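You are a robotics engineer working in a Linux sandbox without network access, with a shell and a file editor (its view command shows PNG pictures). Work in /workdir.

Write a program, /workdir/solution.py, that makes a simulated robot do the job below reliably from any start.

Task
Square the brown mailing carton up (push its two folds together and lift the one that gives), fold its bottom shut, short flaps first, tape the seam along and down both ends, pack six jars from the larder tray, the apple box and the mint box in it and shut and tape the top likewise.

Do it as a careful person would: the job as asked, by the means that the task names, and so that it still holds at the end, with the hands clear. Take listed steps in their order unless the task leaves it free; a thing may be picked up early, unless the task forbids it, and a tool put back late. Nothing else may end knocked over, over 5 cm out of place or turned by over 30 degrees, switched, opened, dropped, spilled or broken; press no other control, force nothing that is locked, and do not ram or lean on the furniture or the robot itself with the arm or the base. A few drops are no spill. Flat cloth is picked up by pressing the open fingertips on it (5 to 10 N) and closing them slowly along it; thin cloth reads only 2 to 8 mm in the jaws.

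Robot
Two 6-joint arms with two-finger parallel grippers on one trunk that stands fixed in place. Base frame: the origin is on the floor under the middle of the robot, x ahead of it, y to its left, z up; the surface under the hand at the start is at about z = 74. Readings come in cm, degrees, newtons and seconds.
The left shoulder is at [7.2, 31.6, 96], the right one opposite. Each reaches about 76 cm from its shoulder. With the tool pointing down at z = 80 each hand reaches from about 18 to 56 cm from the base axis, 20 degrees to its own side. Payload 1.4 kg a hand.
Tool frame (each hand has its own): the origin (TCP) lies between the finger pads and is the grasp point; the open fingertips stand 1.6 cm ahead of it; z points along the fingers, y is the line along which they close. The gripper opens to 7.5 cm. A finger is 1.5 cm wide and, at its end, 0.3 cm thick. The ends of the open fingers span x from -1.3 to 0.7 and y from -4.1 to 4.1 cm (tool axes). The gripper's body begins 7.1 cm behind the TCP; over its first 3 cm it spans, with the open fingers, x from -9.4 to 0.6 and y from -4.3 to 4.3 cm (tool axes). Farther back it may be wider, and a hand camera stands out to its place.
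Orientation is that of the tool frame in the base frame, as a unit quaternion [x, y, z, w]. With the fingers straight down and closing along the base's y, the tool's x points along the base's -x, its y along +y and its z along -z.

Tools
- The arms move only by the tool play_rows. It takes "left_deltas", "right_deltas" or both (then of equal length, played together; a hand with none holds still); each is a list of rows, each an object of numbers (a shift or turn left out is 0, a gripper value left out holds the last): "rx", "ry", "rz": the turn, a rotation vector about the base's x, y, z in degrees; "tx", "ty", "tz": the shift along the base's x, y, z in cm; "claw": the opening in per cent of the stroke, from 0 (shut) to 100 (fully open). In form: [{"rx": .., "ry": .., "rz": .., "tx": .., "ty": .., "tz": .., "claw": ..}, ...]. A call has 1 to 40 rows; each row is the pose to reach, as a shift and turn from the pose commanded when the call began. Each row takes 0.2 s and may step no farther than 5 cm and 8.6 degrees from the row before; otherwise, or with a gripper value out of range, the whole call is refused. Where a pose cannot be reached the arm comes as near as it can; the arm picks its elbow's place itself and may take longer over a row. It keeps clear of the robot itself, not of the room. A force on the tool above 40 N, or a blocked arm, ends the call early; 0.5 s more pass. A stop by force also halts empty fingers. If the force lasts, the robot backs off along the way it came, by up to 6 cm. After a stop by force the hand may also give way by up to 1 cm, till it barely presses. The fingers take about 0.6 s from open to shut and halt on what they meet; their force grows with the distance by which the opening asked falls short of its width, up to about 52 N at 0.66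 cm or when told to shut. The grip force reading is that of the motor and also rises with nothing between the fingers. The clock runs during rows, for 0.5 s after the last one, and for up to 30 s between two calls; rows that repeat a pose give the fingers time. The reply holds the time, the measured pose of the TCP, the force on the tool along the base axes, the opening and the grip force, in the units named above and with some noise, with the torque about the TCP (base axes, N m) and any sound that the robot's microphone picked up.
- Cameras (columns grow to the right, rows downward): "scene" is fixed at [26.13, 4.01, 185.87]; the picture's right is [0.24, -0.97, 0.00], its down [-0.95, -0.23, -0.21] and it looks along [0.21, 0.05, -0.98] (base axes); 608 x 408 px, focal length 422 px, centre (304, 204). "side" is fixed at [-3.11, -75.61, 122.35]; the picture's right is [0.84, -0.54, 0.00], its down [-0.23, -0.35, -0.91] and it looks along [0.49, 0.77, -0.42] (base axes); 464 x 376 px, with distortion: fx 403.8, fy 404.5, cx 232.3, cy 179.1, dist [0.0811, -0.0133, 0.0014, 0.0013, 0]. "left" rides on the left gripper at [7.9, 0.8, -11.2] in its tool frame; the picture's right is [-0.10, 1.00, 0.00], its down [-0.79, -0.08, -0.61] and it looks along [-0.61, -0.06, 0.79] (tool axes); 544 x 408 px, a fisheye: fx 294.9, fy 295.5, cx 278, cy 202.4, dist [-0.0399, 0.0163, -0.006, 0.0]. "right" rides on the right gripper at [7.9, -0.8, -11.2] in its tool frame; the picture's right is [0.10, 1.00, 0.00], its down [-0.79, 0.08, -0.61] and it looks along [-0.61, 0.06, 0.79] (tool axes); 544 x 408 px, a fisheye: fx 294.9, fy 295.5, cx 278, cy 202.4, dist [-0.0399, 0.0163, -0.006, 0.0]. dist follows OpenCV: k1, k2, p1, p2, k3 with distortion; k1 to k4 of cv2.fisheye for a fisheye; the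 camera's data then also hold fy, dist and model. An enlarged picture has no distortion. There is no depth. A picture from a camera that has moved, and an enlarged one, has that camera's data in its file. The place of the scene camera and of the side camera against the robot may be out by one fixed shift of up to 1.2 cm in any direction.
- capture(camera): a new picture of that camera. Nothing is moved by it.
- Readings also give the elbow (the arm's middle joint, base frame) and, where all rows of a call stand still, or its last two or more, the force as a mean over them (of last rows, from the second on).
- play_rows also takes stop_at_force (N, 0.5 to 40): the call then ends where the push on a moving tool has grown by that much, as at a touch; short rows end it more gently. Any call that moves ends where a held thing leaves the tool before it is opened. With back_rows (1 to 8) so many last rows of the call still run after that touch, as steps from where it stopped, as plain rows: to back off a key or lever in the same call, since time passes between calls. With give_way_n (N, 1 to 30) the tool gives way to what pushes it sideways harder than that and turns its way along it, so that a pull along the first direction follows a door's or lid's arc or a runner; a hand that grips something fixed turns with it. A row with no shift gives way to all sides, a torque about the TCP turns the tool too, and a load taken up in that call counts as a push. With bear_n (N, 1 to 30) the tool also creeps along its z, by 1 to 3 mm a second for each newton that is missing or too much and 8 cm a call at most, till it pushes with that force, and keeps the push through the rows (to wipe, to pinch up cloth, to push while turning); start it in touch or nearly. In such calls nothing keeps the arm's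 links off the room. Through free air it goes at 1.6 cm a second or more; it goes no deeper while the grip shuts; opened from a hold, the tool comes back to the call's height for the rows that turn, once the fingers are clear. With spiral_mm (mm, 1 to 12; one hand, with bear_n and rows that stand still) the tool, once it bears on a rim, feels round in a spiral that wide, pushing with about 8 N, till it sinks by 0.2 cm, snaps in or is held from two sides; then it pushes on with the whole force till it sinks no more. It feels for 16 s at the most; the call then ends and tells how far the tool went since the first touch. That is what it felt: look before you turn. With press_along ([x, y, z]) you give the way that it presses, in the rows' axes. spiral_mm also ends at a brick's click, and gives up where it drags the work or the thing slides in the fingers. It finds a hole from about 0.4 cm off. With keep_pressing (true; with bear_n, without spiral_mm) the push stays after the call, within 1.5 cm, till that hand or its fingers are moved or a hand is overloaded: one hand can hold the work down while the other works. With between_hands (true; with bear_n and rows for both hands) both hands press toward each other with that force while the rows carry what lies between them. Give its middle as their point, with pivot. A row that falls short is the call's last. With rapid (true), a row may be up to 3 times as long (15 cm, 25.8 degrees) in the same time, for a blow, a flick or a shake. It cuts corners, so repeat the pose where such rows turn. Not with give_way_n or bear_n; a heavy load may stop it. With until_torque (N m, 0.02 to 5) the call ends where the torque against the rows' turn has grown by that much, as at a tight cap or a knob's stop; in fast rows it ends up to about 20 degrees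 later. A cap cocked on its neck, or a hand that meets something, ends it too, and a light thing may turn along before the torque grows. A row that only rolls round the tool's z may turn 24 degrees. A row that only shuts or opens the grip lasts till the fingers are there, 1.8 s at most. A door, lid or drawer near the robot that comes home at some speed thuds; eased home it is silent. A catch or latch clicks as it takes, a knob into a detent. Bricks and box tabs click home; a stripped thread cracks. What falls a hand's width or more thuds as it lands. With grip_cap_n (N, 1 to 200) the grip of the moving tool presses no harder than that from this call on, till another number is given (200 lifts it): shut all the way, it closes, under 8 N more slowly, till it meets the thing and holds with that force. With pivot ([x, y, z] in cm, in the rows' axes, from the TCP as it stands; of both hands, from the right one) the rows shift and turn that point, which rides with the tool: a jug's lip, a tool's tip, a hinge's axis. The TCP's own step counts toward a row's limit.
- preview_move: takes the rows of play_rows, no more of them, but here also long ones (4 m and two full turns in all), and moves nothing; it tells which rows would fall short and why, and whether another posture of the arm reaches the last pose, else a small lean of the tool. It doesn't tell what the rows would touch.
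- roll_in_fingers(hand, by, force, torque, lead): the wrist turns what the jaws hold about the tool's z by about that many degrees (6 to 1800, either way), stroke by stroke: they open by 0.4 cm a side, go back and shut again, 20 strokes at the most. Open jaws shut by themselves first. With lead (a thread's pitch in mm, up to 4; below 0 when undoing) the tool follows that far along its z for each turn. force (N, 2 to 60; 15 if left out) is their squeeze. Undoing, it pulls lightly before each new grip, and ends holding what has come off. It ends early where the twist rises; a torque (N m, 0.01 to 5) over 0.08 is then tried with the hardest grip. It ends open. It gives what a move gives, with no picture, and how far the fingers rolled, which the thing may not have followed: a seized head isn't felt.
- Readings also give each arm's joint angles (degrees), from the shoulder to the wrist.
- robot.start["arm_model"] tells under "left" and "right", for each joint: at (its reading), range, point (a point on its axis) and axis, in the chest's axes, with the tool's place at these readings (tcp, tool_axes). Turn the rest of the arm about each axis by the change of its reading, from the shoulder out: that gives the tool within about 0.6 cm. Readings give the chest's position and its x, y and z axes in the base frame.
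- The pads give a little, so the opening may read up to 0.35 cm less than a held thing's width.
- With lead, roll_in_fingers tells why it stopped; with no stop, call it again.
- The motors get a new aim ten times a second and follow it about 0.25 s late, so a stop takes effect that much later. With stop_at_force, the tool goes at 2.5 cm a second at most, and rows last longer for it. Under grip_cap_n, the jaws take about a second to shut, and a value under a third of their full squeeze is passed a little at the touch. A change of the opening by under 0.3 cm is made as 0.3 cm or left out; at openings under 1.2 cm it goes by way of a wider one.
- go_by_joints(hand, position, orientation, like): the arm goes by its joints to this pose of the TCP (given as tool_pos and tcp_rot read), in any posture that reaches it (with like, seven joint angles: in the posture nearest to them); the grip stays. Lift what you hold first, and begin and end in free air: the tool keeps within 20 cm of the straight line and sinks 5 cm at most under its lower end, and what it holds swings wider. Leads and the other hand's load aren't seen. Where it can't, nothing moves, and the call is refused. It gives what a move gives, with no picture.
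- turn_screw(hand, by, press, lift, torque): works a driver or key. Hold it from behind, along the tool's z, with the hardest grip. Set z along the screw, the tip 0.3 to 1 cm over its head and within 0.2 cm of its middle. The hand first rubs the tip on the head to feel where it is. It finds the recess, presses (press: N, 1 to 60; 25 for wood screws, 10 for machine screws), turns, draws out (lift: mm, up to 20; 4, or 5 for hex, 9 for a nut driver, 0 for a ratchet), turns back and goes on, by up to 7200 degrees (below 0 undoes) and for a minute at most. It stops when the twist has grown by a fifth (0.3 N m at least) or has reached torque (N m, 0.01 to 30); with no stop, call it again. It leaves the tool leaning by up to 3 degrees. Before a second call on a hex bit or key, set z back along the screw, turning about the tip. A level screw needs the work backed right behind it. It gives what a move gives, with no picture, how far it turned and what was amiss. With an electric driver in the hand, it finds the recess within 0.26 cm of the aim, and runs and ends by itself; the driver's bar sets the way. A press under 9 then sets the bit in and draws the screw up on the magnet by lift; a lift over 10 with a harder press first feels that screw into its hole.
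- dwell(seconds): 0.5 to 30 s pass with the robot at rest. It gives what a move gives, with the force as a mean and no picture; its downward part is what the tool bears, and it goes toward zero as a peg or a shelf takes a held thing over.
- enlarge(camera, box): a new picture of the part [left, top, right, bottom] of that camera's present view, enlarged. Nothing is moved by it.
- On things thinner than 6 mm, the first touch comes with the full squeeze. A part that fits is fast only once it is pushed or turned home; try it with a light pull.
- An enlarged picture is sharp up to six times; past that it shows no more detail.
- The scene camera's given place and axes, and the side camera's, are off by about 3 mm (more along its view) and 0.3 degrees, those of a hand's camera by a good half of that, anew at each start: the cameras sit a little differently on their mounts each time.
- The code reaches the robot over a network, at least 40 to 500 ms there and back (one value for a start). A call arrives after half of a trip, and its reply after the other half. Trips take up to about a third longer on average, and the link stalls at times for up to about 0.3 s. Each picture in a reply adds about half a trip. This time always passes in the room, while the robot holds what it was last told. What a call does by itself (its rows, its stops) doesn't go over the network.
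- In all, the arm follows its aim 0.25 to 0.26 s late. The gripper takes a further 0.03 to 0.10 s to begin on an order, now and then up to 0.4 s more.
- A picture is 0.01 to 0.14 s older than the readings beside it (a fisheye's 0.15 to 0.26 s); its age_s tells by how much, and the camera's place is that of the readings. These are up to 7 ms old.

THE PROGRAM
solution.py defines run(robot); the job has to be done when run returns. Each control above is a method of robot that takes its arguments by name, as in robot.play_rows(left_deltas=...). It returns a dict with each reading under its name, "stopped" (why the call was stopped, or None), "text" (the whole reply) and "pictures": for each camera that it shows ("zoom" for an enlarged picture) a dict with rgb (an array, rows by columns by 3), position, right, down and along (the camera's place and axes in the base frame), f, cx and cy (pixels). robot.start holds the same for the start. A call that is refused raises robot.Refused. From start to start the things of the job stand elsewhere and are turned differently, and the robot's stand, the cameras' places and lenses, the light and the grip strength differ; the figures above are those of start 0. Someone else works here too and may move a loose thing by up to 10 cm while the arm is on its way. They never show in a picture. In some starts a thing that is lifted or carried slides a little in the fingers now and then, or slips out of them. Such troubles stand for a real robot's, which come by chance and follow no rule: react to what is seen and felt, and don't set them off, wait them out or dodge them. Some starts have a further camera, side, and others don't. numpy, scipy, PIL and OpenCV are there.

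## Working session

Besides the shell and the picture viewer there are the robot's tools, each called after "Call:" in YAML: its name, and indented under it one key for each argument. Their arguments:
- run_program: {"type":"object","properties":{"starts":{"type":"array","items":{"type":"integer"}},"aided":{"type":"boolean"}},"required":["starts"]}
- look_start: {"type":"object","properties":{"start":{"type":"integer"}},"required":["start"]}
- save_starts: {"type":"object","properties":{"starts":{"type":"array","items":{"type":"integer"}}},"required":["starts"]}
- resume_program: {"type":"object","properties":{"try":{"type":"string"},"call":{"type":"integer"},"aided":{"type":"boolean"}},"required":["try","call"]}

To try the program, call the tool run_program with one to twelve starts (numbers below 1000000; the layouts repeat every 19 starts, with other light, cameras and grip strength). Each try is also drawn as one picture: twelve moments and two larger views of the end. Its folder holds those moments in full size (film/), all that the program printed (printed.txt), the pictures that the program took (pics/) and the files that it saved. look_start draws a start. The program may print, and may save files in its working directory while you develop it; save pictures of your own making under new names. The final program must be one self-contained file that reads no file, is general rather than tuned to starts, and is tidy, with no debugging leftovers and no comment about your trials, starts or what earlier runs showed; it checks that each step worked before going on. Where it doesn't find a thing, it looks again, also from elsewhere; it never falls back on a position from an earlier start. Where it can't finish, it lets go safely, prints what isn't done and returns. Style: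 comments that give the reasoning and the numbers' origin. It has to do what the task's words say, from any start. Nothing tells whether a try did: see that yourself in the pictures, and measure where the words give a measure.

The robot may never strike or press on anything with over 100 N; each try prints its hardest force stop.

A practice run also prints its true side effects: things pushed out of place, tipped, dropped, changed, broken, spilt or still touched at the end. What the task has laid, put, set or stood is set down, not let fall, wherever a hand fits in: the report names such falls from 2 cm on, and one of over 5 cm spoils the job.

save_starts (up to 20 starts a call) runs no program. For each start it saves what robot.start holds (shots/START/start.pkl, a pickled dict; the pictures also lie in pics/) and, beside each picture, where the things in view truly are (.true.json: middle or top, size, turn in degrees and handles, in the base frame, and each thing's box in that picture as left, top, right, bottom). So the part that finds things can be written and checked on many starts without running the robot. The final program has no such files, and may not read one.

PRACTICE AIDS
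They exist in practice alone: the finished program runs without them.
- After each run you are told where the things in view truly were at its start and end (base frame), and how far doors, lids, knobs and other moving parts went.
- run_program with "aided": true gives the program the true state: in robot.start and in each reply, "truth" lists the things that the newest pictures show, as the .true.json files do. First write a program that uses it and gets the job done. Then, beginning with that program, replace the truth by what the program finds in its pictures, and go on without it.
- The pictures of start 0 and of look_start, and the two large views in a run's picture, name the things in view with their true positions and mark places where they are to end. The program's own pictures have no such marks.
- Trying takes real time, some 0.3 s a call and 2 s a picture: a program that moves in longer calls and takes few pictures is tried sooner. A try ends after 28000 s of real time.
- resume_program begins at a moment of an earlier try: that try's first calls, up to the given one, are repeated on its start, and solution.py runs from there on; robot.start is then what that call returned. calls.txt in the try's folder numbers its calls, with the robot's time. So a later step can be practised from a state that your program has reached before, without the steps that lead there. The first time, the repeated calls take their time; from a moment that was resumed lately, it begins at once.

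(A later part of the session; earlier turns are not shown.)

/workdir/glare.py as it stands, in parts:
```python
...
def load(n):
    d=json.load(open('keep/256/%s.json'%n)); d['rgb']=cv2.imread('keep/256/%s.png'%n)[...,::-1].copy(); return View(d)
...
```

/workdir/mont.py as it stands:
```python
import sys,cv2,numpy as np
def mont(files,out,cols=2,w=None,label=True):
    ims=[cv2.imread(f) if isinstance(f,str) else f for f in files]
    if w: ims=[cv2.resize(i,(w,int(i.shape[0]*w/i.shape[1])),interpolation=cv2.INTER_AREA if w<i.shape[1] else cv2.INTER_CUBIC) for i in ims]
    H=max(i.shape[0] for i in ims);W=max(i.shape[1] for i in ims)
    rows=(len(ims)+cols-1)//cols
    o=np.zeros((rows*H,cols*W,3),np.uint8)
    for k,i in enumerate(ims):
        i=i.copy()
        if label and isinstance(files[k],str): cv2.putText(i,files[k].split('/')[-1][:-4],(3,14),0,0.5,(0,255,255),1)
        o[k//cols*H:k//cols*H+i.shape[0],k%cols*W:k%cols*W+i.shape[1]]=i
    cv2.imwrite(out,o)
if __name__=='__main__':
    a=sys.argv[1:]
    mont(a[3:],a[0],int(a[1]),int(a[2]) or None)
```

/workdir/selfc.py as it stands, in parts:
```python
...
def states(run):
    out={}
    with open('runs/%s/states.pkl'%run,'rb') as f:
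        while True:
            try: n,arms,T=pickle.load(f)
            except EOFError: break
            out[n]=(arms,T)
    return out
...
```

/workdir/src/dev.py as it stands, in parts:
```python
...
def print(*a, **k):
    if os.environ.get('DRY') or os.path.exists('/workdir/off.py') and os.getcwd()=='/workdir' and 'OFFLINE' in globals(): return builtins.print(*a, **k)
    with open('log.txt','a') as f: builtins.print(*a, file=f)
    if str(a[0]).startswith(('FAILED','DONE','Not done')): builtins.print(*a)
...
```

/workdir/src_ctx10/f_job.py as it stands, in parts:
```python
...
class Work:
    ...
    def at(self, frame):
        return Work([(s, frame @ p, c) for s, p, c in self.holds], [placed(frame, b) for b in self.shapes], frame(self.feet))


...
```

```bash
cd /workdir && sed -n 110,255p src/c_things.py; grep -n "class Gun" -B32 -A45 src/e_world.py; grep -n "def pack" -A62 src/i_job.py
```

```text
    first = np.vstack([np.zeros(freedoms), step * np.eye(freedoms)])
    best = optimize.minimize(lambda v: -score(nudged(pose, v)), first[0], method="Nelder-Mead",
                             options=dict(initial_simplex=first, xatol=0.04 * step, fatol=1e-3))
    return nudged(pose, best.x), -best.fun


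def blobs(view, image, z, middle, half, radius):
    """Places at a height where a colour fills a disc of this radius, the fullest first."""
    res = 0.25
    pts = grid(Pose((*middle[:2], z)), (-half, half), (-half, half), res)
    ahead = (pts - view.pose.p) @ view.pose.R[:, 2] > 1
    flat = pick(image, view.pixel(pts)) * ahead
    kernel = disc(radius / res).astype(np.float32)
    filled = blur(cv2.filter2D(flat, -1, kernel / kernel.sum()), 3)
    found = []
    while filled.max() > 0.45 and len(found) < 24:
        k = np.unravel_index(filled.argmax(), filled.shape)
        found.append(pts[k])
        filled[np.linalg.norm(pts - pts[k], axis=-1) < max(2 * radius, 3.5)] = 0
    return found


class Rest:
    """One way in which a thing can rest, by its axes and the height of its middle, and what it then looks like.

    parts are (weight, colours, solids); the first one's colours fill a disc of the given radius round the point blob.
    It looks the same after a turn by period degrees (0 if it is round), and is believed from the score least on.
    """

    def __init__(self, R, middle, height, parts, blob, radius, period, least):
        self.pose, self.middle, self.parts, self.blob = tip_at(height * EZ, R, middle), middle, parts, vec(*blob)
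        self.radius, self.period, self.least = radius, period, least

    def guesses(self, point, eye):
        if not self.period:
            return [tip_at(point, self.pose.R, self.blob)]
        # A blob may also be of a side, which shows nearer to the camera.
        away = unit(vec(*(point - eye)[:2], 0)) * self.pose(self.blob)[2]
        return [tip_at(point + d * away, rot(EZ, yaw) @ self.pose.R, self.blob) for d in (0, 0.2, 0.4) for yaw in range(0, self.period, 8)]

    def sightings(self, view, near, half, floor=TABLE, others=(), last=(), possible=lambda point: True):
        """(score, pose) wherever a view shows such a thing at a possible point within half cm of a place, other things
        aside; the best first. At a pose where it was last seen, less of it has to show."""
        shown = uncovered(view, others)
        images = [colour_image(view, colours, near) * shown for _, colours, _ in self.parts]

        def score(reach, pose):
            return sum(w * outline_score(view, image, solids, pose, reach) for (w, _, solids), image in zip(self.parts, images))

        wide, fine, freedoms = functools.partial(score, 1.0), functools.partial(score, 0.35), 3 if self.period else 2
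        guesses = [g for point in filter(possible, blobs(view, images[0], floor + self.pose(self.blob)[2], near, half, self.radius))
                   for g in sorted(self.guesses(point, view.pose.p), key=wide)[-3:]]
        fits, kept = [climb(fine, climb(wide, g, 0.7, freedoms)[0], 0.25, freedoms)[::-1] for g in [*guesses, *last]], []
        for found, pose in sorted(fits, key=lambda f: -f[0]):
            least = self.least * (0.7 if any(change(pose, p) < 2 for p in last) else 1)
            if found > least and all(np.linalg.norm(pose(self.middle) - p(self.middle)) > 3 for _, p in kept):
                kept.append((found, pose))
        return kept


LYING_FLAT = math.cos(math.radians(20))
ON_ROLL = [rot(EY, pitch) @ rot(EX, -90) for pitch in (-20.6, 49.3)]     # with the handle's end down, and with the roller down


class Askew:
    """Any way for the gun to rest other than on its plate: on its roll, on its hub, or leaning on something."""
    COLOURS = ("grey", "red", "gold")
    CORNERS = np.vstack([solid for _, solid in GUN_PARTS])
    period = 360

    def __init__(self, R):
        self.pose = Pose((0, 0, -(self.CORNERS @ R[2]).min()), R)

    def borne_out(self, view, images, pose):
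        """Draws the parts over each other: the area (square cm) that has the right colour, less that which has not."""
        parts = GUN_PARTS if pose.inv()(view.pose.p)[2] > 0 else GUN_PARTS[::-1]
        hulls = [cv2.convexHull(np.clip(view.pixel(pose(solid)), 0, images.shape[1::-1]).round().astype(np.int32)) for _, solid in parts]
        left, top, width, height = cv2.boundingRect(np.vstack(hulls))
        seen = images[top:top + height, left:left + width]
        drawn = np.zeros((height, width, 3), np.float32)
        for (colour, _), hull in zip(parts, hulls):
            cv2.fillConvexPoly(drawn, hull - (left, top), [float(c == colour) for c in self.COLOURS])
        return np.vdot(seen, drawn[:seen.shape[0], :seen.shape[1]]) / cm_in_pixels(view, pose(HUB)) ** 2

    def sightings(self, view, near, half, floor, others, last, possible):
        """As for a Rest. One picture tells no height, so the lowest corner is taken to touch the floor."""
        shown = uncovered(view, others) & view.rgb.any(-1)
        likes = np.dstack([likeness(view, colour) for colour in self.COLOURS]) * shown[..., None]
        likes[..., 0] *= view.rgb.max(-1) > 80      # the fingers and the stand are grey too, but darker
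        # The plate may mirror the wood, and glare on the tape looks grey: neither counts much against a pose.
        grey, red, gold = np.moveaxis(likes, -1, 0)
        images = np.float32(np.dstack([0.8 * grey - 0.1, 2 * red - 1, 2 * np.maximum(gold, 0.25 * grey) - 1]) * shown[..., None])

        def landed(point, R):
            """The gun with its hub seen at this point."""
            sight = point - view.pose.p
            return tip_at(point + sight / sight[2] * (floor - ((self.CORNERS - HUB) @ R[2]).min() - point[2]), R, HUB)

        def score(pose):
            """Even where it leans on something, its hub is hardly higher than on its roll."""
            return self.borne_out(view, images, pose) - 6 * max(pose(HUB)[2] - floor - ROLL_RADIUS - 1, 0)

        def fitted(pose):
            def moved(v):
                return landed(pose(HUB) + vec(*v[:2], 0), from_rotvec(8 * v[2:]) @ pose.R)
            found = optimize.minimize(lambda v: -score(moved(v)), np.zeros(5), method="Nelder-Mead",
                                      options=dict(initial_simplex=np.eye(6, 5, -1), xatol=0.08, fatol=0.2))
            return moved(found.x)

        turns = [rot(EZ, yaw) @ rot(EY, pitch) @ rot(EX, roll)
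                 for yaw in range(0, 360, 15) for pitch in (-25, 0, 25, 50) for roll in range(0, 360, 30)]
        points = [] if last else filter(possible, blobs(view, likes[..., 1:].max(-1), floor + 5, near, half, 3))
        guesses = sorted((landed(point, R) for point in points for R in turns), key=score)[-16:]
        fits = [climb(score, pose, 0.5)[0] for pose in last] + [fitted(fitted(guess)) for guess in guesses]
        fits = [pose for pose in fits if possible(pose(HUB))]       # the grey floor could pass for its plate
        if not fits:
            return []
        # Unless something props it up, it stands exactly on its roll.
        pose = max(fits, key=score)
        on_roll = max((climb(score, landed(pose(HUB), rot(EZ, heading(pose.R[:, 0])) @ R), 0.7)[0] for R in ON_ROLL), key=score)
        pose = on_roll if score(on_roll) > 0.85 * score(pose) else pose
        Bench.note(None, "askew", round(score(pose)), pose(HUB).round(1), pose.R[2].round(2))
        # Seen edge on and with glare on the tape, the gun still makes 40 square cm; no other thing makes more than 10.
        return [(score(pose), pose)] if score(pose) > 25 and pose.R[2, 2] < LYING_FLAT else []


def gun_sits_right(view, gun):
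    """Whether the dark ring round the held gun's hub shows where it should; half a centimetre there is one at the roller."""
    dark = np.minimum(cv2.morphologyEx(blur(log_colours(view.rgb.max(-1)), 1.0), cv2.MORPH_BLACKHAT, disc(7)), 0.8)
    circle, shift = ring(vec(5.8, 2.75, 2.17), 3.85, 72, 0)[:, :3], np.zeros(3)
    for half, pitch, soft in ((1.2, 0.15, 4), (0.2, 0.04, 1)):
        shifts = shift + lattice(-half * np.ones(3), half * np.ones(3), pitch)[:, :3]
        scores = pick(blur(dark, soft), view.pixel(gun(circle + shifts[:, None]))).mean(1)
        shift = shifts[scores.argmax()]
    Bench.note(None, "hub", shift, float(scores.max()))
    return scores.max() > 0.28 and np.abs(shift).max() < 0.55


def find_bench_edges(bench):
    """The x of the bench's front edge and the y of its right end: the floor is greyer than the wood."""
    wood = tints(bench)[1] > -0.14
    edges = []
    for axis, band in ((0, np.abs(bench.points[..., 1]) < 45), (1, np.abs(bench.points[..., 0] - 55) < 14)):
        votes = np.where(band & bench.seen, np.where(wood, 1.0, -1.0), 0.0).sum(1 - axis)
        edges.append(np.take(bench.points, np.argmax(np.cumsum(votes)), axis)[0, axis])
    return edges
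64-
65-
66-class Jar(Thing):
67-    weight, middle, tall, yaws = 1.5, vec(0, 0, -JAR_HEIGHT / 2), JAR_HEIGHT, range(0, 360, 30)
68-    balls = np.vstack([ring(vec(0, 0, z), JAR_RADIUS - 0.8, 8, 0.8) for z in (-0.8, -5.8)] + [chain((0, 0, -2.5), (0, 0, -4.1), JAR_RADIUS)])
69-    whole = [(0.7, ("gold", "red", "label"), JAR_SOLIDS), (0.3, ("gold",), LID_SOLIDS)]
70-    rests = [Rest(UPRIGHT, middle, JAR_HEIGHT / 2, [(1, ("gold",), LID_SOLIDS)], (0, 0, 0), 2.1, 0, 0.4),
71-             Rest(ON_SIDE, middle, JAR_RADIUS, whole, middle, 2.1, 360, 0.3),
72-             Rest(UPSIDE_DOWN, middle, JAR_HEIGHT / 2, whole, middle, 2.1, 0, 0.3)]
73-
74-    def jaws(self, grip):
75-        """Its width between the fingers in this grip."""
76-        return 2 * JAR_RADIUS
77-
78-
79-class Box(Thing):
80-    weight, middle, tall, yaws = 0.5, vec(0, 0, -BOX[2] / 2), BOX[2], range(0, 360, 90)
81-    balls = np.column_stack([brick(BOX * (-0.5, -0.5, -1) + 0.7, BOX * (0.5, 0.5, 0) - 0.7), np.full(27, 0.85)])
82-    squeeze = 12      # light card is spoilt by a hard grip
83-
84-    def __init__(self, name, colour):
85-        Thing.__init__(self, name)
86-        whole = [(1, (colour, "label"), BOX_SOLIDS)]
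87-        # The label sits nearer to the top, which tells the ends of a lying box apart.
88-        self.rests = [Rest(UPRIGHT, self.middle, BOX[2] / 2, whole, (0, 0, 0), 1.5, 180, 0.28),
89-                      Rest(ON_FACE, self.middle, BOX[1] / 2, whole + [(-0.1, (colour,), LABEL_SOLIDS)], self.middle, 1.5, 360, 0.3),
90-                      Rest(ON_SIDE, self.middle, BOX[0] / 2, whole, self.middle, 1.5, 180, 0.3)]
91-
92-    def jaws(self, grip):
93-        return BOX[0] if abs(grip.R[0, 1]) > 0.7 else BOX[1]
94-
95-
96:class Gun(Thing):
97-    weight, middle, slack = 3.7, vec(4, 1.5, 0), 4.3
98-    balls = np.vstack([ring(HUB + z * EZ, 4.0, 14, 1.35) for z in (-1.5, 1.3)] + [
99-        chain((-12, 0, 0), (0, 0, 0), 1.3), chain(ROLLER - 1.7 * EZ, ROLLER + 1.7 * EZ, ROLLER_RADIUS),
100-        chain((15.5, 0, -2), (15.5, 0, 2), 0.9), chain((16, -3, -2.2), (1, -2, -2.2), 0.7),
101-        chain((15.5, 0, -2.2), (9, 2, -2.2), 0.7), chain((-1, -0.8, -2.2), (-1, 3, -2.2), 0.7)])
102-    rests = [Rest(UPRIGHT, middle, GUN_Z, [(1, ("red",), GUN_SOLIDS)], HUB + 2.5 * EZ, 3.3, 360, 0.42),
103-             Askew(ON_ROLL[0])]
104-
105-    @property
106-    def rest(self):
107-        return self.rests[int(self.pose.R[2, 2] < LYING_FLAT)]
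108-
109-    @property
110-    def top(self):
111-        return self.pose(HUB) + (GUN_Z * abs(self.pose.R[2, 2]) + ROLL_RADIUS * np.linalg.norm(self.pose.R[2, :2])) * EZ
112-
113-    def jaws(self, grip):
114-        return 5.2 if grip.p[0] > 0 else 2.2
115-
116-    def grips(self):
117-        """A fallen gun is taken across its roll and plate, or by its handle from any side."""
118-        if self.rest is self.rests[0]:
119-            return HANDLE_GRIPS
120-        grips = [Pose(HUB + 3.7 * level(np.clip(way, -150, -60)) - 0.2 * EZ, tool_axes(-level(way), level(way + camera)))
121-                 for way in sorted(range(-180, 30, 15), key=lambda w: abs(w + 90)) for camera in (90, -90)]
122-        grips += [Pose((x, 0, 0), rot(EX, face + roll) @ down(yaw, lean)) @ Pose(0.5 * EZ)
123-                  for roll in (0, 20, -20) for x in (-3.6, -6) for face in (0, 90, 180, 270)
124-                  for yaw, lean in ((0, 25), (0, 45), (0, 10), (180, 0), (180, 25), (180, -25))]
125-        return [g for g in grips if (self.pose @ g).R[2, 2] < -0.3 and all(
126-            self.distance(placed(backed_off(self.pose @ g, back), hand_shape(min(self.jaws(g) + 3, STROKE)))) > gap
127-            for back, gap in ((0, 0.5), (3, 0.5), (HOVER, 2)))]
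128-
129-
130-# Only with the camera over the roll can the arm reach all the poses of taping; where the gun lies at first,
131-# it can only be reached with the camera toward the handle's end.
132-TAPE_GRIP = Pose((-1.6, 0, -0.7), down(180))
133-HANDLE_GRIPS = [Pose((-3.4, 0, z), rot(EX, roll) @ down(0, lean)) for roll in (0, 20, -20) for z in (-0.7, 0.2)
134-                for lean in (25, 12, 38, 50)] + [TAPE_GRIP] + [Pose((-3.4, 0, -0.7), down(180, lean)) for lean in (15, 30)]
135-
136-
137-def tilted(gun, angle):
138-    """The gun that lies flat at this pose, raised over the rim of its roll and the end of its handle."""
139-    rim = HUB + ROLL_RADIUS * level(110.6) - GUN_Z * EZ
140-    return gun @ Pose(-0.5 * EZ * (angle > 0)).turned(level(20.6), -angle, rim)
141-
528:    def pack(self, side, names, slot):
529-        """Packs one of the named things: one that has been begun with, else the nearest that is handy."""
530-        rig, arm = self.rig, self.rig.arms[side]
531-        choice = sorted((self.things[n] for n in names if n not in self.packed), key=lambda t: (t.home is None, t.centre[0]))
532-        thing, tall = choice[0], choice[0].tall
533-        grips = [top_grip(yaw, slot.lean) for yaw in (sorted(range(-180, 180, 15), key=abs) if isinstance(thing, Jar) else (0, 180))]
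534-        if thing.home is None:
535-            thing = next((t for t in choice if self.handiest(side, t, grips)[1] > 0.8), thing)
536-        self.make_way(side)
537-        grip = self.fetch(side, thing, grips)
538-        hold = slot_pose(slot, tall) @ top_grip(0, slot.lean)
539-        self.see_carton()
540-        # The way in: half way to the middle and 1.5 cm over the flaps' edges, tilted if the arm needs it; then over its place.
541-        over = self.carton.pose @ hold.shifted(vec(-slot.x / 2, -slot.y / 2, ON_BOTTOM + HINGE_TO_EDGE + 1.5 - FLOOR))
542-        entry = eased(side, over, over(0, 0, tall))
543-        rig.travel(side, entry)
544-        # Should it land on a rim, it is tried a little to the middle, to the empty end, and to either side.
545-        for shift in ((0, 0), -0.6 * unit((slot.x, slot.y)), (-0.7, 0), (-0.3, 0.7), (-0.3, -0.7), (0.6, 0)):
546-            frame = self.carton.pose
547-            way_down = frame @ hold.shifted(vec(slot.dx + shift[0], slot.dy + shift[1], 0))
548-            above = way_down.shifted(7.8 * EZ)
549-            above = eased(side, above, above(0, 0, tall), 3)
550-            rig.move(**{side: above}, step=2, turn=5, hold=1)
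551-            if arm.adrift:
552-                arm.catch_up()
553-            if self.lower(side, way_down):
554-                break
555-            self.note("blocked", frame.inv()(arm.at.p) - hold.p)
556-            rig.move(**{side: arm.aim.shifted(1.5 * EZ)})
557-            self.see_carton()
558-        else:
559-            raise Failed("the %s does not go into the carton" % thing.name)
560-        hold = frame @ hold
561-        rig.move(**{side: Pose((*hold.p[:2], arm.aim.p[2]), hold.R)}, step=0.7)
562-        self.let_go(side, hold @ grip.inv(), 0.5)
563-        rig.move(**{side: [above, entry]}, step=2.5)
564-        self.check_packed(side, thing)
565-        self.packed[thing.name] = frame.inv() @ thing.pose
566-
567-    def check_packed(self, side, thing):
568-        """It was felt to go down to the floor. Glare or a flap may hide it now, and deep shade on card has the lids' colour,
569-        so it is amiss only if it is seen lying at the same place from the hand and, with the hand away, from above."""
570-        def seen(view):
571-            return self.search(thing, view, thing.centre, 5) or self.search(thing, view, thing.centre, 7, True) or thing.pose
572-
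573-        found = seen(self.rig.look(side))
574-        if found.R[2, 2] < 0.5:
575-            self.clear_view(READY)
576-            again = seen(self.rig.close_up(thing.centre, 26))
577-            found = again if np.linalg.norm(again(thing.middle) - found(thing.middle)) < JAR_RADIUS else thing.pose
578-        self.note("packed", thing.name, found.p - thing.pose.p, found.R[2, 2])
579-        thing.pose = found
580-        if thing.rest is not thing.rests[0]:
581-            raise Failed("the %s has fallen over in the carton" % thing.name)
582-
583-    def close_top(self):
584-        for name in self.packed:
585-            del self.things[name]
586-        self.packed = {}
587-        self.fold()
588-
589-    def return_gun(self):
590-        gun = self.things["tape gun"]
```

```bash
cd /workdir && cat selfc.py | head -50; cat > /tmp/s1.py <<'E'
import pickle,numpy as np
for run,rng in (('108_start304',list(range(287,294))+list(range(303,309))),('108_start310',list(range(339,347))+list(range(355,361))),('108_start306',range(412,419)),('108_start314',range(505,518)),('108_start322',range(262,273))):
    S=[]
    f=open(f'runs/{run}/states.pkl','rb')
    try:
        while 1: S.append(pickle.load(f))
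    except EOFError: pass
    if len(S)==1: S=S[0]
    print(run,type(S),len(S))
    for k in rng:
        s=S[k] if not isinstance(S,dict) or k in S else None
        if s is None: continue
        if k==rng[0]: print(type(s), s if not isinstance(s,dict) else list(s))
        break
    break
E
python3 /tmp/s1.py | cut -c1-1500; grep -n "states" src/dev.py
```

```text
exec(open('off.py').read())
import sys
def states(run):
    out={}
    with open('runs/%s/states.pkl'%run,'rb') as f:
        while True:
            try: n,arms,T=pickle.load(f)
            except EOFError: break
            out[n]=(arms,T)
    return out
def loadjob(run,k):
    class R: start={}
    return begin(R(),run,str(k))
if __name__=='__main__':
  for run in ('077_start208','077_start214','077_start209'):
    job=loadjob(run,3); rig=job.rig
    slant,m=job.slant_for(job.carton,job.standing); print(run,'slant',slant,m)
    hold=flap_hold(job.carton.height,slant,18); goal=job.carton.pose@hold.shifted(-5*hold.R[:,2])
    def play(tracks,**o):
        for i,(p,c,f) in enumerate(tracks['left']):
            q=rig.left.joints_for(p,f); hand=placed(p,hand_shape(7.5))
            sh,el,pi,ce,_=arm_frames('left',q)
            up=Balls(chain(sh,el,3.6)).distance(hand); ft=Balls(chain((6,30,84),(6,30,96),4)).distance(hand)
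            fo=Balls(chain(el,pi,3.5)).distance(hand[hand_shape(7.5)[:,0]>2])
            print(i+1,p.p.round(1),q.round(0),'upper %.1f foot %.1f fore %.1f stand %.1f'%(up,ft,fo,rig.obstacles['stand'].distance(arm_and_hand('left',p,100))), 'other %.1f'%Balls(rig.right.shape()).distance(arm_and_hand('left',p,100)))
    rig.play=play
    rig.travel('left',goal,100)
108_start304 <class 'list'> 870
<class 'tuple'> (288, {'left': ('__obj__', 'Arm', {'side': 'left', 'model': ('__obj__', 'ArmModel', {'side': 'left', 'numbers': array([-0.42245856,  1.30374591, -0.18729205, -1.22626889, -0.74256639,
        2.67783389, -0.52291518, -0.14990226,  0.59469362,  0.0372898 ,
       -0.7245756 ,  0.37033906,  0.3170703 , -0.29721923]), 'foot': ('__obj__', 'Pose', {'p': array([ 0.64111011, -0.08999648,  0.50666994]), 'R': array([[ 9.99920038e-01, -4.11521627e-06, -1.26458920e-02],
       [-4.11521627e-06,  9.99999788e-01, -6.50812346e-04],
       [ 1.26458920e-02,  6.50812346e-04,  9.99919826e-01]])}), 'mount': ('__obj__', 'Pose', {'p': array([ 0.37033906,  0.3170703 , -0.29721923]), 'R': array([[1., 0., 0.],
       [0., 1., 0.],
       [0., 0., 1.]])})}), 'told': ('__obj__', 'Pose', {'p': array([27.1215687 , 42.14884669, 99.74824728]), 'R': array([[-0.92657702, -0.29510592,  0.23316844],
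       [-0.27859924,  0.95501909,  0.10159237],
       [-0.25266082,  0.02917261, -0.96711502]])}), 'contact': array([-0.3,  0. ,  1.6]), 'push': array([0., 0., 0.]), 'adrift': False, 'held': array([], shape=(0, 4), dtype=float64), 'load': (array([0., 0., 0.]), 0.0), 'jaws': 0.0, 'q': array([-29. , -10.2, 109.1,  66.6,  88.4, -12. ]), 'read': ('__obj__', 'Pose', {'p': array([27.08, 42.17, 99.78]), 'R': array([[-0.9277351 , -0.29038036,  0.23449272],
       [-0.27499565,  0.95658143,  0.09658867],
       [-0.25235884,  0.02512422, -0.9673075 ]])}), 'lag': array([ 0.24925088, -0.00951386,  0.09024222, -0.15936357,  0.35080494,
        0.46036825]), 'at': ('__obj__', 'Pose', {'p': array([ 26.95522101,  42.04182436, 100.0476184 ]), 'R': array([[-0.90885183, -0.33748505,  0.24513707],
       [-0.32703056,  0.94132101,  0.08346122],
       [-0.25891959, -0.00431344, -0.96588925]])}), 'force': array([ 0.2, -0.4, -0.1]), 'gap': 4.51, 'grip': 0.1, 'aim': ('__obj__', 'Pose', {'p': array([ 27.,  42., 100.]), 'R': array([[-9.07673371e-01, -3.42020143e-01,  2.43210347e-01],
       [-3.30366090e-01,  9.39692621e-01,  8.85213269e-02],
       [-2.58819045e-01,  1.32684794e-18, -9.65925826e-01]])}), 'claw': np.float64(59.91666666666667)}), 'right': ('__obj__', 'Arm', {'side': 'right', 'model': ('__obj__', 'ArmModel', {'side': 'right', 'numbers': array([ 0.23408821,  0.75335377, -0.7069383 , -1.31987376, -0.62840317,
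       -0.63347473, -0.36853004, -0.74848553,  0.29479633, -0.04136518,
       -1.01114666,  0.13967683,  0.19507493, -0.08465428]), 'foot': ('__obj__', 'Pose', {'p': array([ 1.25611211, -0.81494831,  0.1816073 ]), 'R': array([[ 9.99844281e-01,  6.37033917e-06, -1.76469209e-02],
       [ 6.37033917e-06,  9.99999739e-01,  7.21921111e-04],
       [ 1.76469209e-02, -7.21921111e-04,  9.99844020e-01]])}), 'mount': ('__obj__', 'Pose', {'p': array([ 0.13967683,  0.19507493, -0.08465428]), 'R': array([[1., 0., 0.],
       [0., 1., 0.],
       [0., 0., 1.]])})}), 'told': ('__obj__', 'Pose', {'p': array([ 42.00033478, -29.70537659,  93.92583417]), 'R': array([[-0.05565563,  0.93398085,  0.35296208],
       [ 0.76922871, -0.18526464,  0.61152613],
       [ 0.63654508,  0.30554343, -0.70813386]])}), 'contact': array([-0.3,  0. ,  1.6]), 'push': array([0., 0., 0.]), 'adrift': False, 'held': array([], shape=(0, 4), dtype=float64), 'load': (array([0., 0., 0.]), 0.0), 'jaws': 0.0, 'q': array([-23.5,  16.9, 112.6,  44.1,  45.6,  73.3]), 'read': ('__obj__', 'Pose', {'p': array([ 42.07, -29.74,  93.92]), 'R': array([[-0.0558886 ,  0.93411905,  0.35255932],
       [ 0.77110655, -0.18392787,  0.60956151],
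       [ 0.6342485 ,  0.30592834, -0.71002584]])}), 'lag': array([-0.03725496, -0.10148914,  0.22398879, -0.0698038 , -0.16167748,
        0.00922078]), 'at': ('__obj__', 'Pose', {'p': array([ 42.1240412 , -30.47626065,  94.62140218]), 'R': array([[-0.09058978,  0.9236596 ,  0.37235257],
       [ 0.77251906, -0.17078396,  0.61159393],
       [ 0.62849645,  0.34305361, -0.69807337]])}), 'force': array([0.3, 0. , 0.3]), 'gap': 5.18, 'grip': 0.0, 'aim': ('__obj__', 'Pose', {'p': array([ 42.02267271, -30.43224986,  94.60688084]), 'R': array([[-0.08977443,  0.92382539,  0.37213868],
       [ 0.77028857, -0.17245307,  0.6139344 ],
       [ 0.63134465,  0.34176978, -0.69613027]])}), 'claw': 69.33333333333333})}, [{'name': 'brown mailing carton', 'centre': [37.3, -10.3, 86.4], 'size': [22.0, 9.6, 0.4], 'yaw': -46.0, 'tilt': 90, 'foot_top_z': [81.6, 91.2]}, {'name': 'jar', 'centre': [36.6, 40.7, 77.7], 'size': [5.0, 5.0, 6.6], 'yaw': -99.0, 'tilt': 0, 'foot_top_z': [74.4, 81.0]}, {'name': 'brown mailing carton inside', 'top': [42.8, -5.0, 90.6], 'size': [20.8, 13.8], 'yaw': -46.0}, {'name': 'jar', 'centre': [44.5, 32.3, 77.7], 'size': [5.0, 5.0, 6.6], 'yaw': -99.0, 'tilt': 0, 'foot_top_z': [74.4, 81.0]}, {'name': 'jar', 'centre': [52.4, 40.7, 77.7], 'size': [5.0, 5.0, 6.6], 'yaw': -90.0, 'tilt': 0, 'foot_top_z': [74.4, 81.0]}, {'name': 'jar', 'centre': [44.5, 40.7, 77.7], 'size': [5.0, 5.0, 6.6], 'yaw': -81.0, 'tilt': 0, 'foot_top_z': [74.4, 81.0]}, {'name': 'jar', 'centre': [52.4, 32.3, 77.7], 'size': [5.0, 5.0, 6.6], 'yaw': -81.0, 'tilt': 0, 'foot_top_z': [74.4, 81.0]}, {'name': 'jar', 'centre': [36.6, 32.3, 77.7], 'size': [5.0, 5.0, 6.6], 'yaw': -90.0, 'tilt': 0, 'foot_top_z': [74.4, 81.0]}, {'name': 'apple box', 'centre': [39.9, -38.1, 77.6], 'size': [5.6, 3.4, 7.2], 'yaw': -88.0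, 'tilt': 0, 'foot_top_z': [74.0, 81.2]}, {'name': 'mint box', 'centre': [53.0, -40.2, 77.6], 'size': [5.6, 3.4, 7.2], 'yaw': -70.0, 'tilt': 0, 'foot_top_z': [74.0, 81.2]}, {'name': 'red tape gun', 'centre': [44.9, -30.2, 82.7], 'size': [30.7, 12.5, 5.8], 'yaw': -80.0, 'tilt': 90, 'foot_top_z': [67.1, 98.3], 'handles': [[44.1,
25:    with open('states.pkl', 'ab') as f: pickle.dump((NCALL[0], _plain(self.arms), Rig.truth), f)
102:        with open('/workdir/runs/%s/states.pkl' % at[0], 'rb') as f:
```

```bash
cd /workdir && cat > /tmp/s1.py <<'E'
exec(open('selfc.py').read().split("if __name__")[0])
np.set_printoptions(precision=1,suppress=True,linewidth=200)
for run,side,rng in (('108_start304','right',list(range(287,294))+list(range(303,309))),('108_start310','right',list(range(339,347))+list(range(355,361))),('108_start306','left',range(412,419)),('108_start314','right',range(508,518)),('108_start322','right',range(264,273))):
    S=states(run); print(run)
    for k in rng:
        if k not in S: continue
        a=S[k][0][side][2]; at=a['at'][2]; aim=a['aim'][2]
        g=[t for t in S[k][1] if 'gun' in t['name']]
        print(k,'at',at['p'],'aim',aim['p'],'z',at['R'][:,2].round(2),'y',at['R'][:,1].round(2),'gap',a['gap'],'grip',a['grip'],'F',a['force'], g and (g[0]['centre'],g[0].get('handles')))
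E
python3 /tmp/s1.py; python3 mont.py v.png 3 600 runs/108_start310/pics/35[0-4]_zoom.png runs/108_start304/pics/29[89]_zoom.png runs/108_start304/pics/30[01]_zoom.png
```

```text
108_start304
287 at [ 14.2 -56.   98. ] aim [ 14. -56.  98.] z [ 0. -0. -1.] y [0.9 0.5 0. ] gap 4.17 grip 0.1 F [-0.3  0.3 -0.9] ([44.9, -30.2, 82.7], [[44.1, -25.4, 90.8]])
288 at [ 42.1 -30.5  94.6] aim [ 42.  -30.4  94.6] z [ 0.4  0.6 -0.7] y [ 0.9 -0.2  0.3] gap 5.18 grip 0.0 F [0.3 0.  0.3] ([44.9, -30.2, 82.7], [[44.1, -25.4, 90.8]])
289 at [ 43.5 -28.4  92.3] aim [ 43.3 -28.3  92.2] z [ 0.4  0.6 -0.7] y [ 0.9 -0.2  0.3] gap 5.18 grip 0.0 F [-0.4 -0.3  0.5] ([44.9, -30.2, 82.7], [[44.1, -25.4, 90.8]])
290 at [ 44.7 -26.2  89.9] aim [ 44.6 -26.1  89.7] z [ 0.4  0.6 -0.7] y [ 0.9 -0.2  0.3] gap 5.18 grip 0.1 F [-1.5  0.   0.2] ([44.9, -30.2, 82.7], [[44.1, -25.4, 90.8]])
291 at [ 44.7 -26.2  89.8] aim [ 44.6 -26.1  89.7] z [ 0.4  0.6 -0.7] y [ 0.9 -0.2  0.3] gap 3.92 grip 51.9 F [-1.   1.   1.9] ([44.9, -30.2, 82.7], [[44.0, -25.3, 90.8]])
292 at [ 44.7 -26.1  89.8] aim [ 44.6 -26.1  89.7] z [ 0.4  0.6 -0.7] y [ 0.9 -0.2  0.3] gap 5.21 grip 0.0 F [0.8 0.1 0.2] ([44.9, -30.2, 82.7], [[44.1, -25.4, 90.8]])
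293 at [ 42.1 -30.5  94.4] aim [ 42.  -30.4  94.6] z [ 0.4  0.6 -0.7] y [ 0.9 -0.2  0.3] gap 5.21 grip 0.0 F [-0.9 -0.3 -1.1] ([44.9, -30.2, 82.7], [[44.1, -25.4, 90.8]])
303 at [ 42.  -30.7  94.6] aim [ 42.  -30.7  94.7] z [ 0.3  0.6 -0.7] y [ 0.9 -0.1  0.3] gap 5.21 grip 0.1 F [-0.1  0.   0.9] ([44.9, -30.2, 82.7], [[44.1, -25.4, 90.8]])
304 at [ 43.4 -28.5  92.3] aim [ 43.2 -28.5  92.2] z [ 0.3  0.6 -0.7] y [ 0.9 -0.1  0.3] gap 5.21 grip 0.0 F [ 0.  -0.5  1.2] ([44.9, -30.2, 82.7], [[44.1, -25.4, 90.8]])
305 at [ 44.5 -26.4  89.9] aim [ 44.5 -26.3  89.8] z [ 0.3  0.6 -0.7] y [ 0.9 -0.1  0.3] gap 5.21 grip 0.2 F [-0.5 -1.3  0.2] ([44.9, -30.2, 82.7], [[44.1, -25.4, 90.8]])
306 at [ 44.5 -26.4  89.8] aim [ 44.5 -26.3  89.8] z [ 0.3  0.6 -0.7] y [ 0.9 -0.2  0.3] gap 3.95 grip 51.9 F [-0.5 -0.5  1.9] ([44.8, -30.2, 82.7], [[43.9, -25.3, 90.8]])
307 at [ 44.5 -26.3  89.8] aim [ 44.5 -26.3  89.8] z [ 0.3  0.6 -0.7] y [ 0.9 -0.1  0.3] gap 5.25 grip 0.0 F [ 0.  -0.1 -0.4] ([45.0, -30.2, 82.7], [[44.1, -25.4, 90.8]])
308 at [ 42.2 -30.8  94.5] aim [ 42.  -30.7  94.7] z [ 0.3  0.6 -0.7] y [ 0.9 -0.1  0.3] gap 5.25 grip 0.0 F [-0.9  0.8 -0.9] ([45.0, -30.2, 82.7], [[44.1, -25.4, 90.8]])
108_start310
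339 at [ 14.1 -56.   97.9] aim [ 14. -56.  98.] z [ 0. -0. -1.] y [ 0.9  0.5 -0. ] gap 4.49 grip 0.0 F [0.3 0.4 0. ] []
340 at [ 49.6 -36.1  81.4] aim [ 49.5 -35.9  81.2] z [ 0.9  0.1 -0.4] y [ 0.5 -0.1  0.9] gap 5.2 grip 0.1 F [ 1.1 -0.5  0. ] ([52.4, -30.2, 82.7], [[54.1, -34.9, 90.8]])
341 at [ 52.6 -35.5  79.8] aim [ 52.6 -35.4  79.7] z [ 0.9  0.2 -0.4] y [ 0.5 -0.1  0.9] gap 5.2 grip 0.1 F [-0.2  0.7  1.3] ([52.4, -30.2, 82.7], [[54.1, -34.9, 90.8]])
342 at [ 55.7 -35.   78.2] aim [ 55.7 -34.8  78.1] z [ 0.9  0.2 -0.4] y [ 0.5 -0.1  0.9] gap 5.2 grip 0.0 F [-1.4  0.7  0.7] ([52.4, -30.2, 82.7], [[54.1, -34.9, 90.8]])
343 at [ 55.6 -35.   78.1] aim [ 55.7 -34.8  78.1] z [ 0.9  0.1 -0.4] y [ 0.5 -0.1  0.9] gap 0.0 grip 41.3 F [-0.3 -1.1 -0.3] ([52.4, -30.2, 82.7], [[54.1, -34.9, 90.8]])
344 at [ 55.7 -35.   78.1] aim [ 55.7 -34.8  78.1] z [ 0.9  0.1 -0.4] y [ 0.5 -0.1  0.9] gap 5.17 grip 0.0 F [-0.9  0.6  0.4] ([52.4, -30.2, 82.7], [[54.1, -34.9, 90.8]])
345 at [ 49.5 -36.3  81.2] aim [ 49.5 -35.9  81.2] z [ 0.9  0.1 -0.5] y [ 0.5 -0.1  0.9] gap 5.17 grip 0.0 F [ 1.8 -0.1 -2.2] ([52.4, -30.2, 82.7], [[54.1, -34.9, 90.8]])
346 at [ 49.4 -36.2  81.1] aim [ 49.5 -35.9  81.2] z [ 0.9  0.1 -0.5] y [ 0.5 -0.1  0.9] gap 5.17 grip 0.1 F [ 0.3  0.  -0.8] ([52.4, -30.2, 82.7], [[54.1, -34.9, 90.8]])
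355 at [ 49.6 -35.9  81. ] aim [ 49.7 -35.8  81.2] z [ 0.9  0.2 -0.4] y [ 0.5 -0.1  0.9] gap 5.17 grip 0.1 F [0.5 0.2 1.3] ([52.4, -30.2, 82.7], [[54.1, -34.9, 90.8]])
356 at [ 52.6 -35.2  79.6] aim [ 52.8 -35.2  79.7] z [ 0.9  0.2 -0.4] y [ 0.5 -0.1  0.9] gap 5.17 grip 0.1 F [-1.2  1.1  0.7] ([52.4, -30.2, 82.7], [[54.1, -34.9, 90.8]])
357 at [ 55.7 -34.7  78.1] aim [ 55.8 -34.5  78.1] z [ 0.9  0.2 -0.4] y [ 0.5 -0.1  0.9] gap 5.17 grip 0.0 F [-0.3 -0.1  1.4] ([52.4, -30.2, 82.7], [[54.1, -34.9, 90.8]])
358 at [ 55.8 -34.7  78. ] aim [ 55.8 -34.5  78.1] z [ 0.9  0.2 -0.4] y [ 0.5 -0.1  0.9] gap 0.0 grip 41.0 F [ 0.4 -0.4  0.4] ([52.4, -30.2, 82.7], [[54.1, -34.9, 90.8]])
359 at [ 55.8 -34.7  77.9] aim [ 55.8 -34.5  78.1] z [ 0.9  0.2 -0.4] y [ 0.5 -0.1  0.9] gap 5.2 grip 0.2 F [-1.  -0.2 -0.2] ([52.4, -30.2, 82.7], [[54.1, -34.9, 90.8]])
360 at [ 49.6 -35.9  81. ] aim [ 49.7 -35.8  81.2] z [ 0.9  0.2 -0.4] y [ 0.5 -0.1  0.9] gap 5.2 grip 0.1 F [ 1.5  0.3 -2.5] ([52.4, -30.2, 82.7], [[54.1, -34.9, 90.8]])
108_start306
412 at [41.4 21.8 88. ] aim [41.4 22.3 87.8] z [-0.1  0.  -1. ] y [-0.  1.  0.] gap 7.5 grip 0.2 F [-0.7  0.8 -0.2] ([33.6, -47.2, 76.9], [[30.3, -56.1, 76.9]])
413 at [41.4 21.8 88. ] aim [41.4 22.3 87.8] z [-0.1  0.  -1. ] y [-0.  1.  0.] gap 7.5 grip 0.2 F [-0.7  0.8 -0.2] ([33.6, -47.2, 76.9], [[30.3, -56.1, 76.9]])
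414 at [41.4 22.  84.6] aim [41.4 22.1 84.3] z [-0.1 -0.  -1. ] y [-0.  1. -0.] gap 7.5 grip 0.0 F [0.5 0.3 0.5] []
415 at [41.1 22.  81.1] aim [41.4 22.1 80.8] z [-0.1 -0.  -1. ] y [-0.  1. -0.] gap 7.5 grip 0.0 F [ 0.2 -1.2  0.6] []
416 at [41.3 22.  81.2] aim [41.4 22.1 80.8] z [-0.1 -0.  -1. ] y [-0.  1. -0.] gap 4.72 grip 60.4 F [ 3.1 -1.1  1. ] []
417 at [41.2 22.  81.1] aim [41.3 22.  81.2] z [-0.1  0.  -1. ] y [-0.  1.  0.] gap 4.72 grip 60.0 F [ 1.  -0.6 -0.1] []
418 at [41.2 22.  81.1] aim [41.3 22.  81.2] z [-0.1  0.  -1. ] y [-0.  1.  0.] gap 4.72 grip 59.9 F [1.  0.8 0.8] []
108_start314
508 at [ 14.1 -56.1  98. ] aim [ 14. -56.  98.] z [ 0.  0. -1.] y [0.9 0.5 0. ] gap 5.22 grip 0.1 F [ 0.2 -1.3  0.8] []
509 at [ 14.1 -56.1  98. ] aim [ 14. -56.  98.] z [ 0.  0. -1.] y [0.9 0.5 0. ] gap 5.22 grip 0.1 F [ 0.2 -1.3  0.8] []
510 at [ 14.1 -56.1  98. ] aim [ 14. -56.  98.] z [ 0.  0. -1.] y [0.9 0.5 0. ] gap 5.22 grip 0.1 F [ 0.2 -1.3  0.8] []
511 at [ 53.7 -28.2  83.9] aim [ 54.1 -28.1  84.1] z [ 0.3  0.4 -0.9] y [ 0.9 -0.   0.3] gap 5.22 grip 0.1 F [-2.5  0.  -0.2] ([56.8, -20.7, 82.7], [[57.5, -25.6, 90.8]])
512 at [ 55.  -26.8  81. ] aim [ 55.1 -26.8  81. ] z [ 0.3  0.4 -0.9] y [ 0.9 -0.   0.3] gap 5.22 grip 0.0 F [0.5 0.4 0.3] ([56.8, -20.7, 82.7], [[57.5, -25.6, 90.8]])
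513 at [ 56.  -25.6  78. ] aim [ 56.2 -25.6  77.9] z [ 0.3  0.4 -0.9] y [ 0.9 -0.   0.3] gap 5.22 grip 0.1 F [-1.4  0.5  0.9] ([56.8, -20.7, 82.7], [[57.5, -25.6, 90.8]])
514 at [ 56.1 -25.6  78. ] aim [ 56.2 -25.6  77.9] z [ 0.3  0.4 -0.9] y [ 0.9 -0.   0.3] gap 0.0 grip 25.9 F [-0.7 -0.1  0.1] ([56.8, -20.7, 82.7], [[57.5, -25.6, 90.8]])
515 at [ 56.2 -25.6  78. ] aim [ 56.2 -25.6  77.9] z [ 0.3  0.4 -0.9] y [ 0.9 -0.   0.3] gap 5.23 grip 0.0 F [-0.7  0.   0.5] ([56.8, -20.7, 82.7], [[57.5, -25.6, 90.8]])
516 at [ 53.9 -28.   83.9] aim [ 54.1 -28.1  84.1] z [ 0.3  0.4 -0.9] y [ 0.9 -0.   0.3] gap 5.23 grip 0.0 F [ 4.6 -0.7 -0.8] ([56.8, -20.7, 82.7], [[57.5, -25.6, 90.8]])
517 at [ 27.1 -42.1  99.9] aim [ 27. -42. 100.] z [ 0.2 -0.1 -1. ] y [0.3 0.9 0. ] gap 5.23 grip 0.1 F [ 1.9 -0.8  0.6] ([56.8, -20.7, 82.7], [[57.5, -25.6, 90.8]])
108_start322
264 at [ 14.  -56.1  97.7] aim [ 14. -56.  98.] z [ 0. -0. -1.] y [0.9 0.5 0. ] gap 5.18 grip 0.0 F [-0.6  1.9 -0.7] ([28.0, -42.2, 82.7], [[32.3, -39.9, 90.8]])
265 at [ 14.  -56.1  97.7] aim [ 14. -56.  98.] z [ 0. -0. -1.] y [0.9 0.5 0. ] gap 5.18 grip 0.0 F [-0.6  1.9 -0.7] ([28.0, -42.2, 82.7], [[32.3, -39.9, 90.8]])
266 at [ 14.  -56.1  97.7] aim [ 14. -56.  98.] z [ 0. -0. -1.] y [0.9 0.5 0. ] gap 5.18 grip 0.0 F [-0.6  1.9 -0.7] ([28.0, -42.2, 82.7], [[32.3, -39.9, 90.8]])
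267 at [ 32.3 -40.7  96.2] aim [ 32.5 -40.4  96.6] z [ 0.6  0.3 -0.8] y [ 0.5 -0.9  0. ] gap 5.18 grip 0.1 F [-0.2 -1.4  0.6] ([28.0, -42.2, 82.7], [[32.3, -39.9, 90.8]])
268 at [ 32.3 -40.6  92.7] aim [ 32.5 -40.4  93.1] z [ 0.6  0.3 -0.8] y [ 0.5 -0.9  0. ] gap 5.18 grip 0.0 F [-0.4 -0.4  0.9] ([28.0, -42.2, 82.7], [[32.3, -39.9, 90.8]])
269 at [ 32.4 -40.6  89.2] aim [ 32.5 -40.4  89.6] z [ 0.6  0.3 -0.8] y [ 0.5 -0.9  0. ] gap 5.18 grip 0.0 F [ 0.2 -0.4  1.1] ([28.0, -42.2, 82.7], [[32.3, -39.9, 90.8]])
270 at [ 32.4 -40.5  89.1] aim [ 32.5 -40.4  89.6] z [ 0.6  0.3 -0.8] y [ 0.5 -0.9 -0. ] gap 3.37 grip 51.2 F [-1.8 -1.8  2.4] ([28.0, -42.3, 82.7], [[32.4, -40.0, 90.8]])
271 at [ 32.4 -40.5  89.1] aim [ 32.5 -40.4  89.6] z [ 0.6  0.3 -0.8] y [ 0.5 -0.9 -0. ] gap 5.18 grip 0.1 F [-0.6  0.6 -0.3] ([28.0, -42.3, 82.7], [[32.4, -40.0, 90.8]])
272 at [ 32.4 -40.5  95.9] aim [ 32.5 -40.4  96.6] z [ 0.6  0.3 -0.8] y [ 0.5 -0.9 -0. ] gap 5.18 grip 0.0 F [-0.2 -0.1 -1.5] ([28.0, -42.3, 82.7], [[32.4, -40.0, 90.8]])[ WARN:0@0.008] global loadsave.cpp:275 findDecoder imread_('runs/108_start310/pics/35[0-4]_zoom.png'): can't open/read file: check file path/integrity
Traceback (most recent call last):
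  File "/workdir/mont.py", line 15, in <module>
    mont(a[3:],a[0],int(a[1]),int(a[2]) or None)
    ~~~~^^^^^^^^^^^^^^^^^^^^^^^^^^^^^^^^^^^^^^^^
  File "/workdir/mont.py", line 4, in mont
    if w: ims=[cv2.resize(i,(w,int(i.shape[0]*w/i.shape[1])),interpolation=cv2.INTER_AREA if w<i.shape[1] else cv2.INTER_CUBIC) for i in ims]
                                   ^^^^^^^
AttributeError: 'NoneType' object has no attribute 'shape'
```

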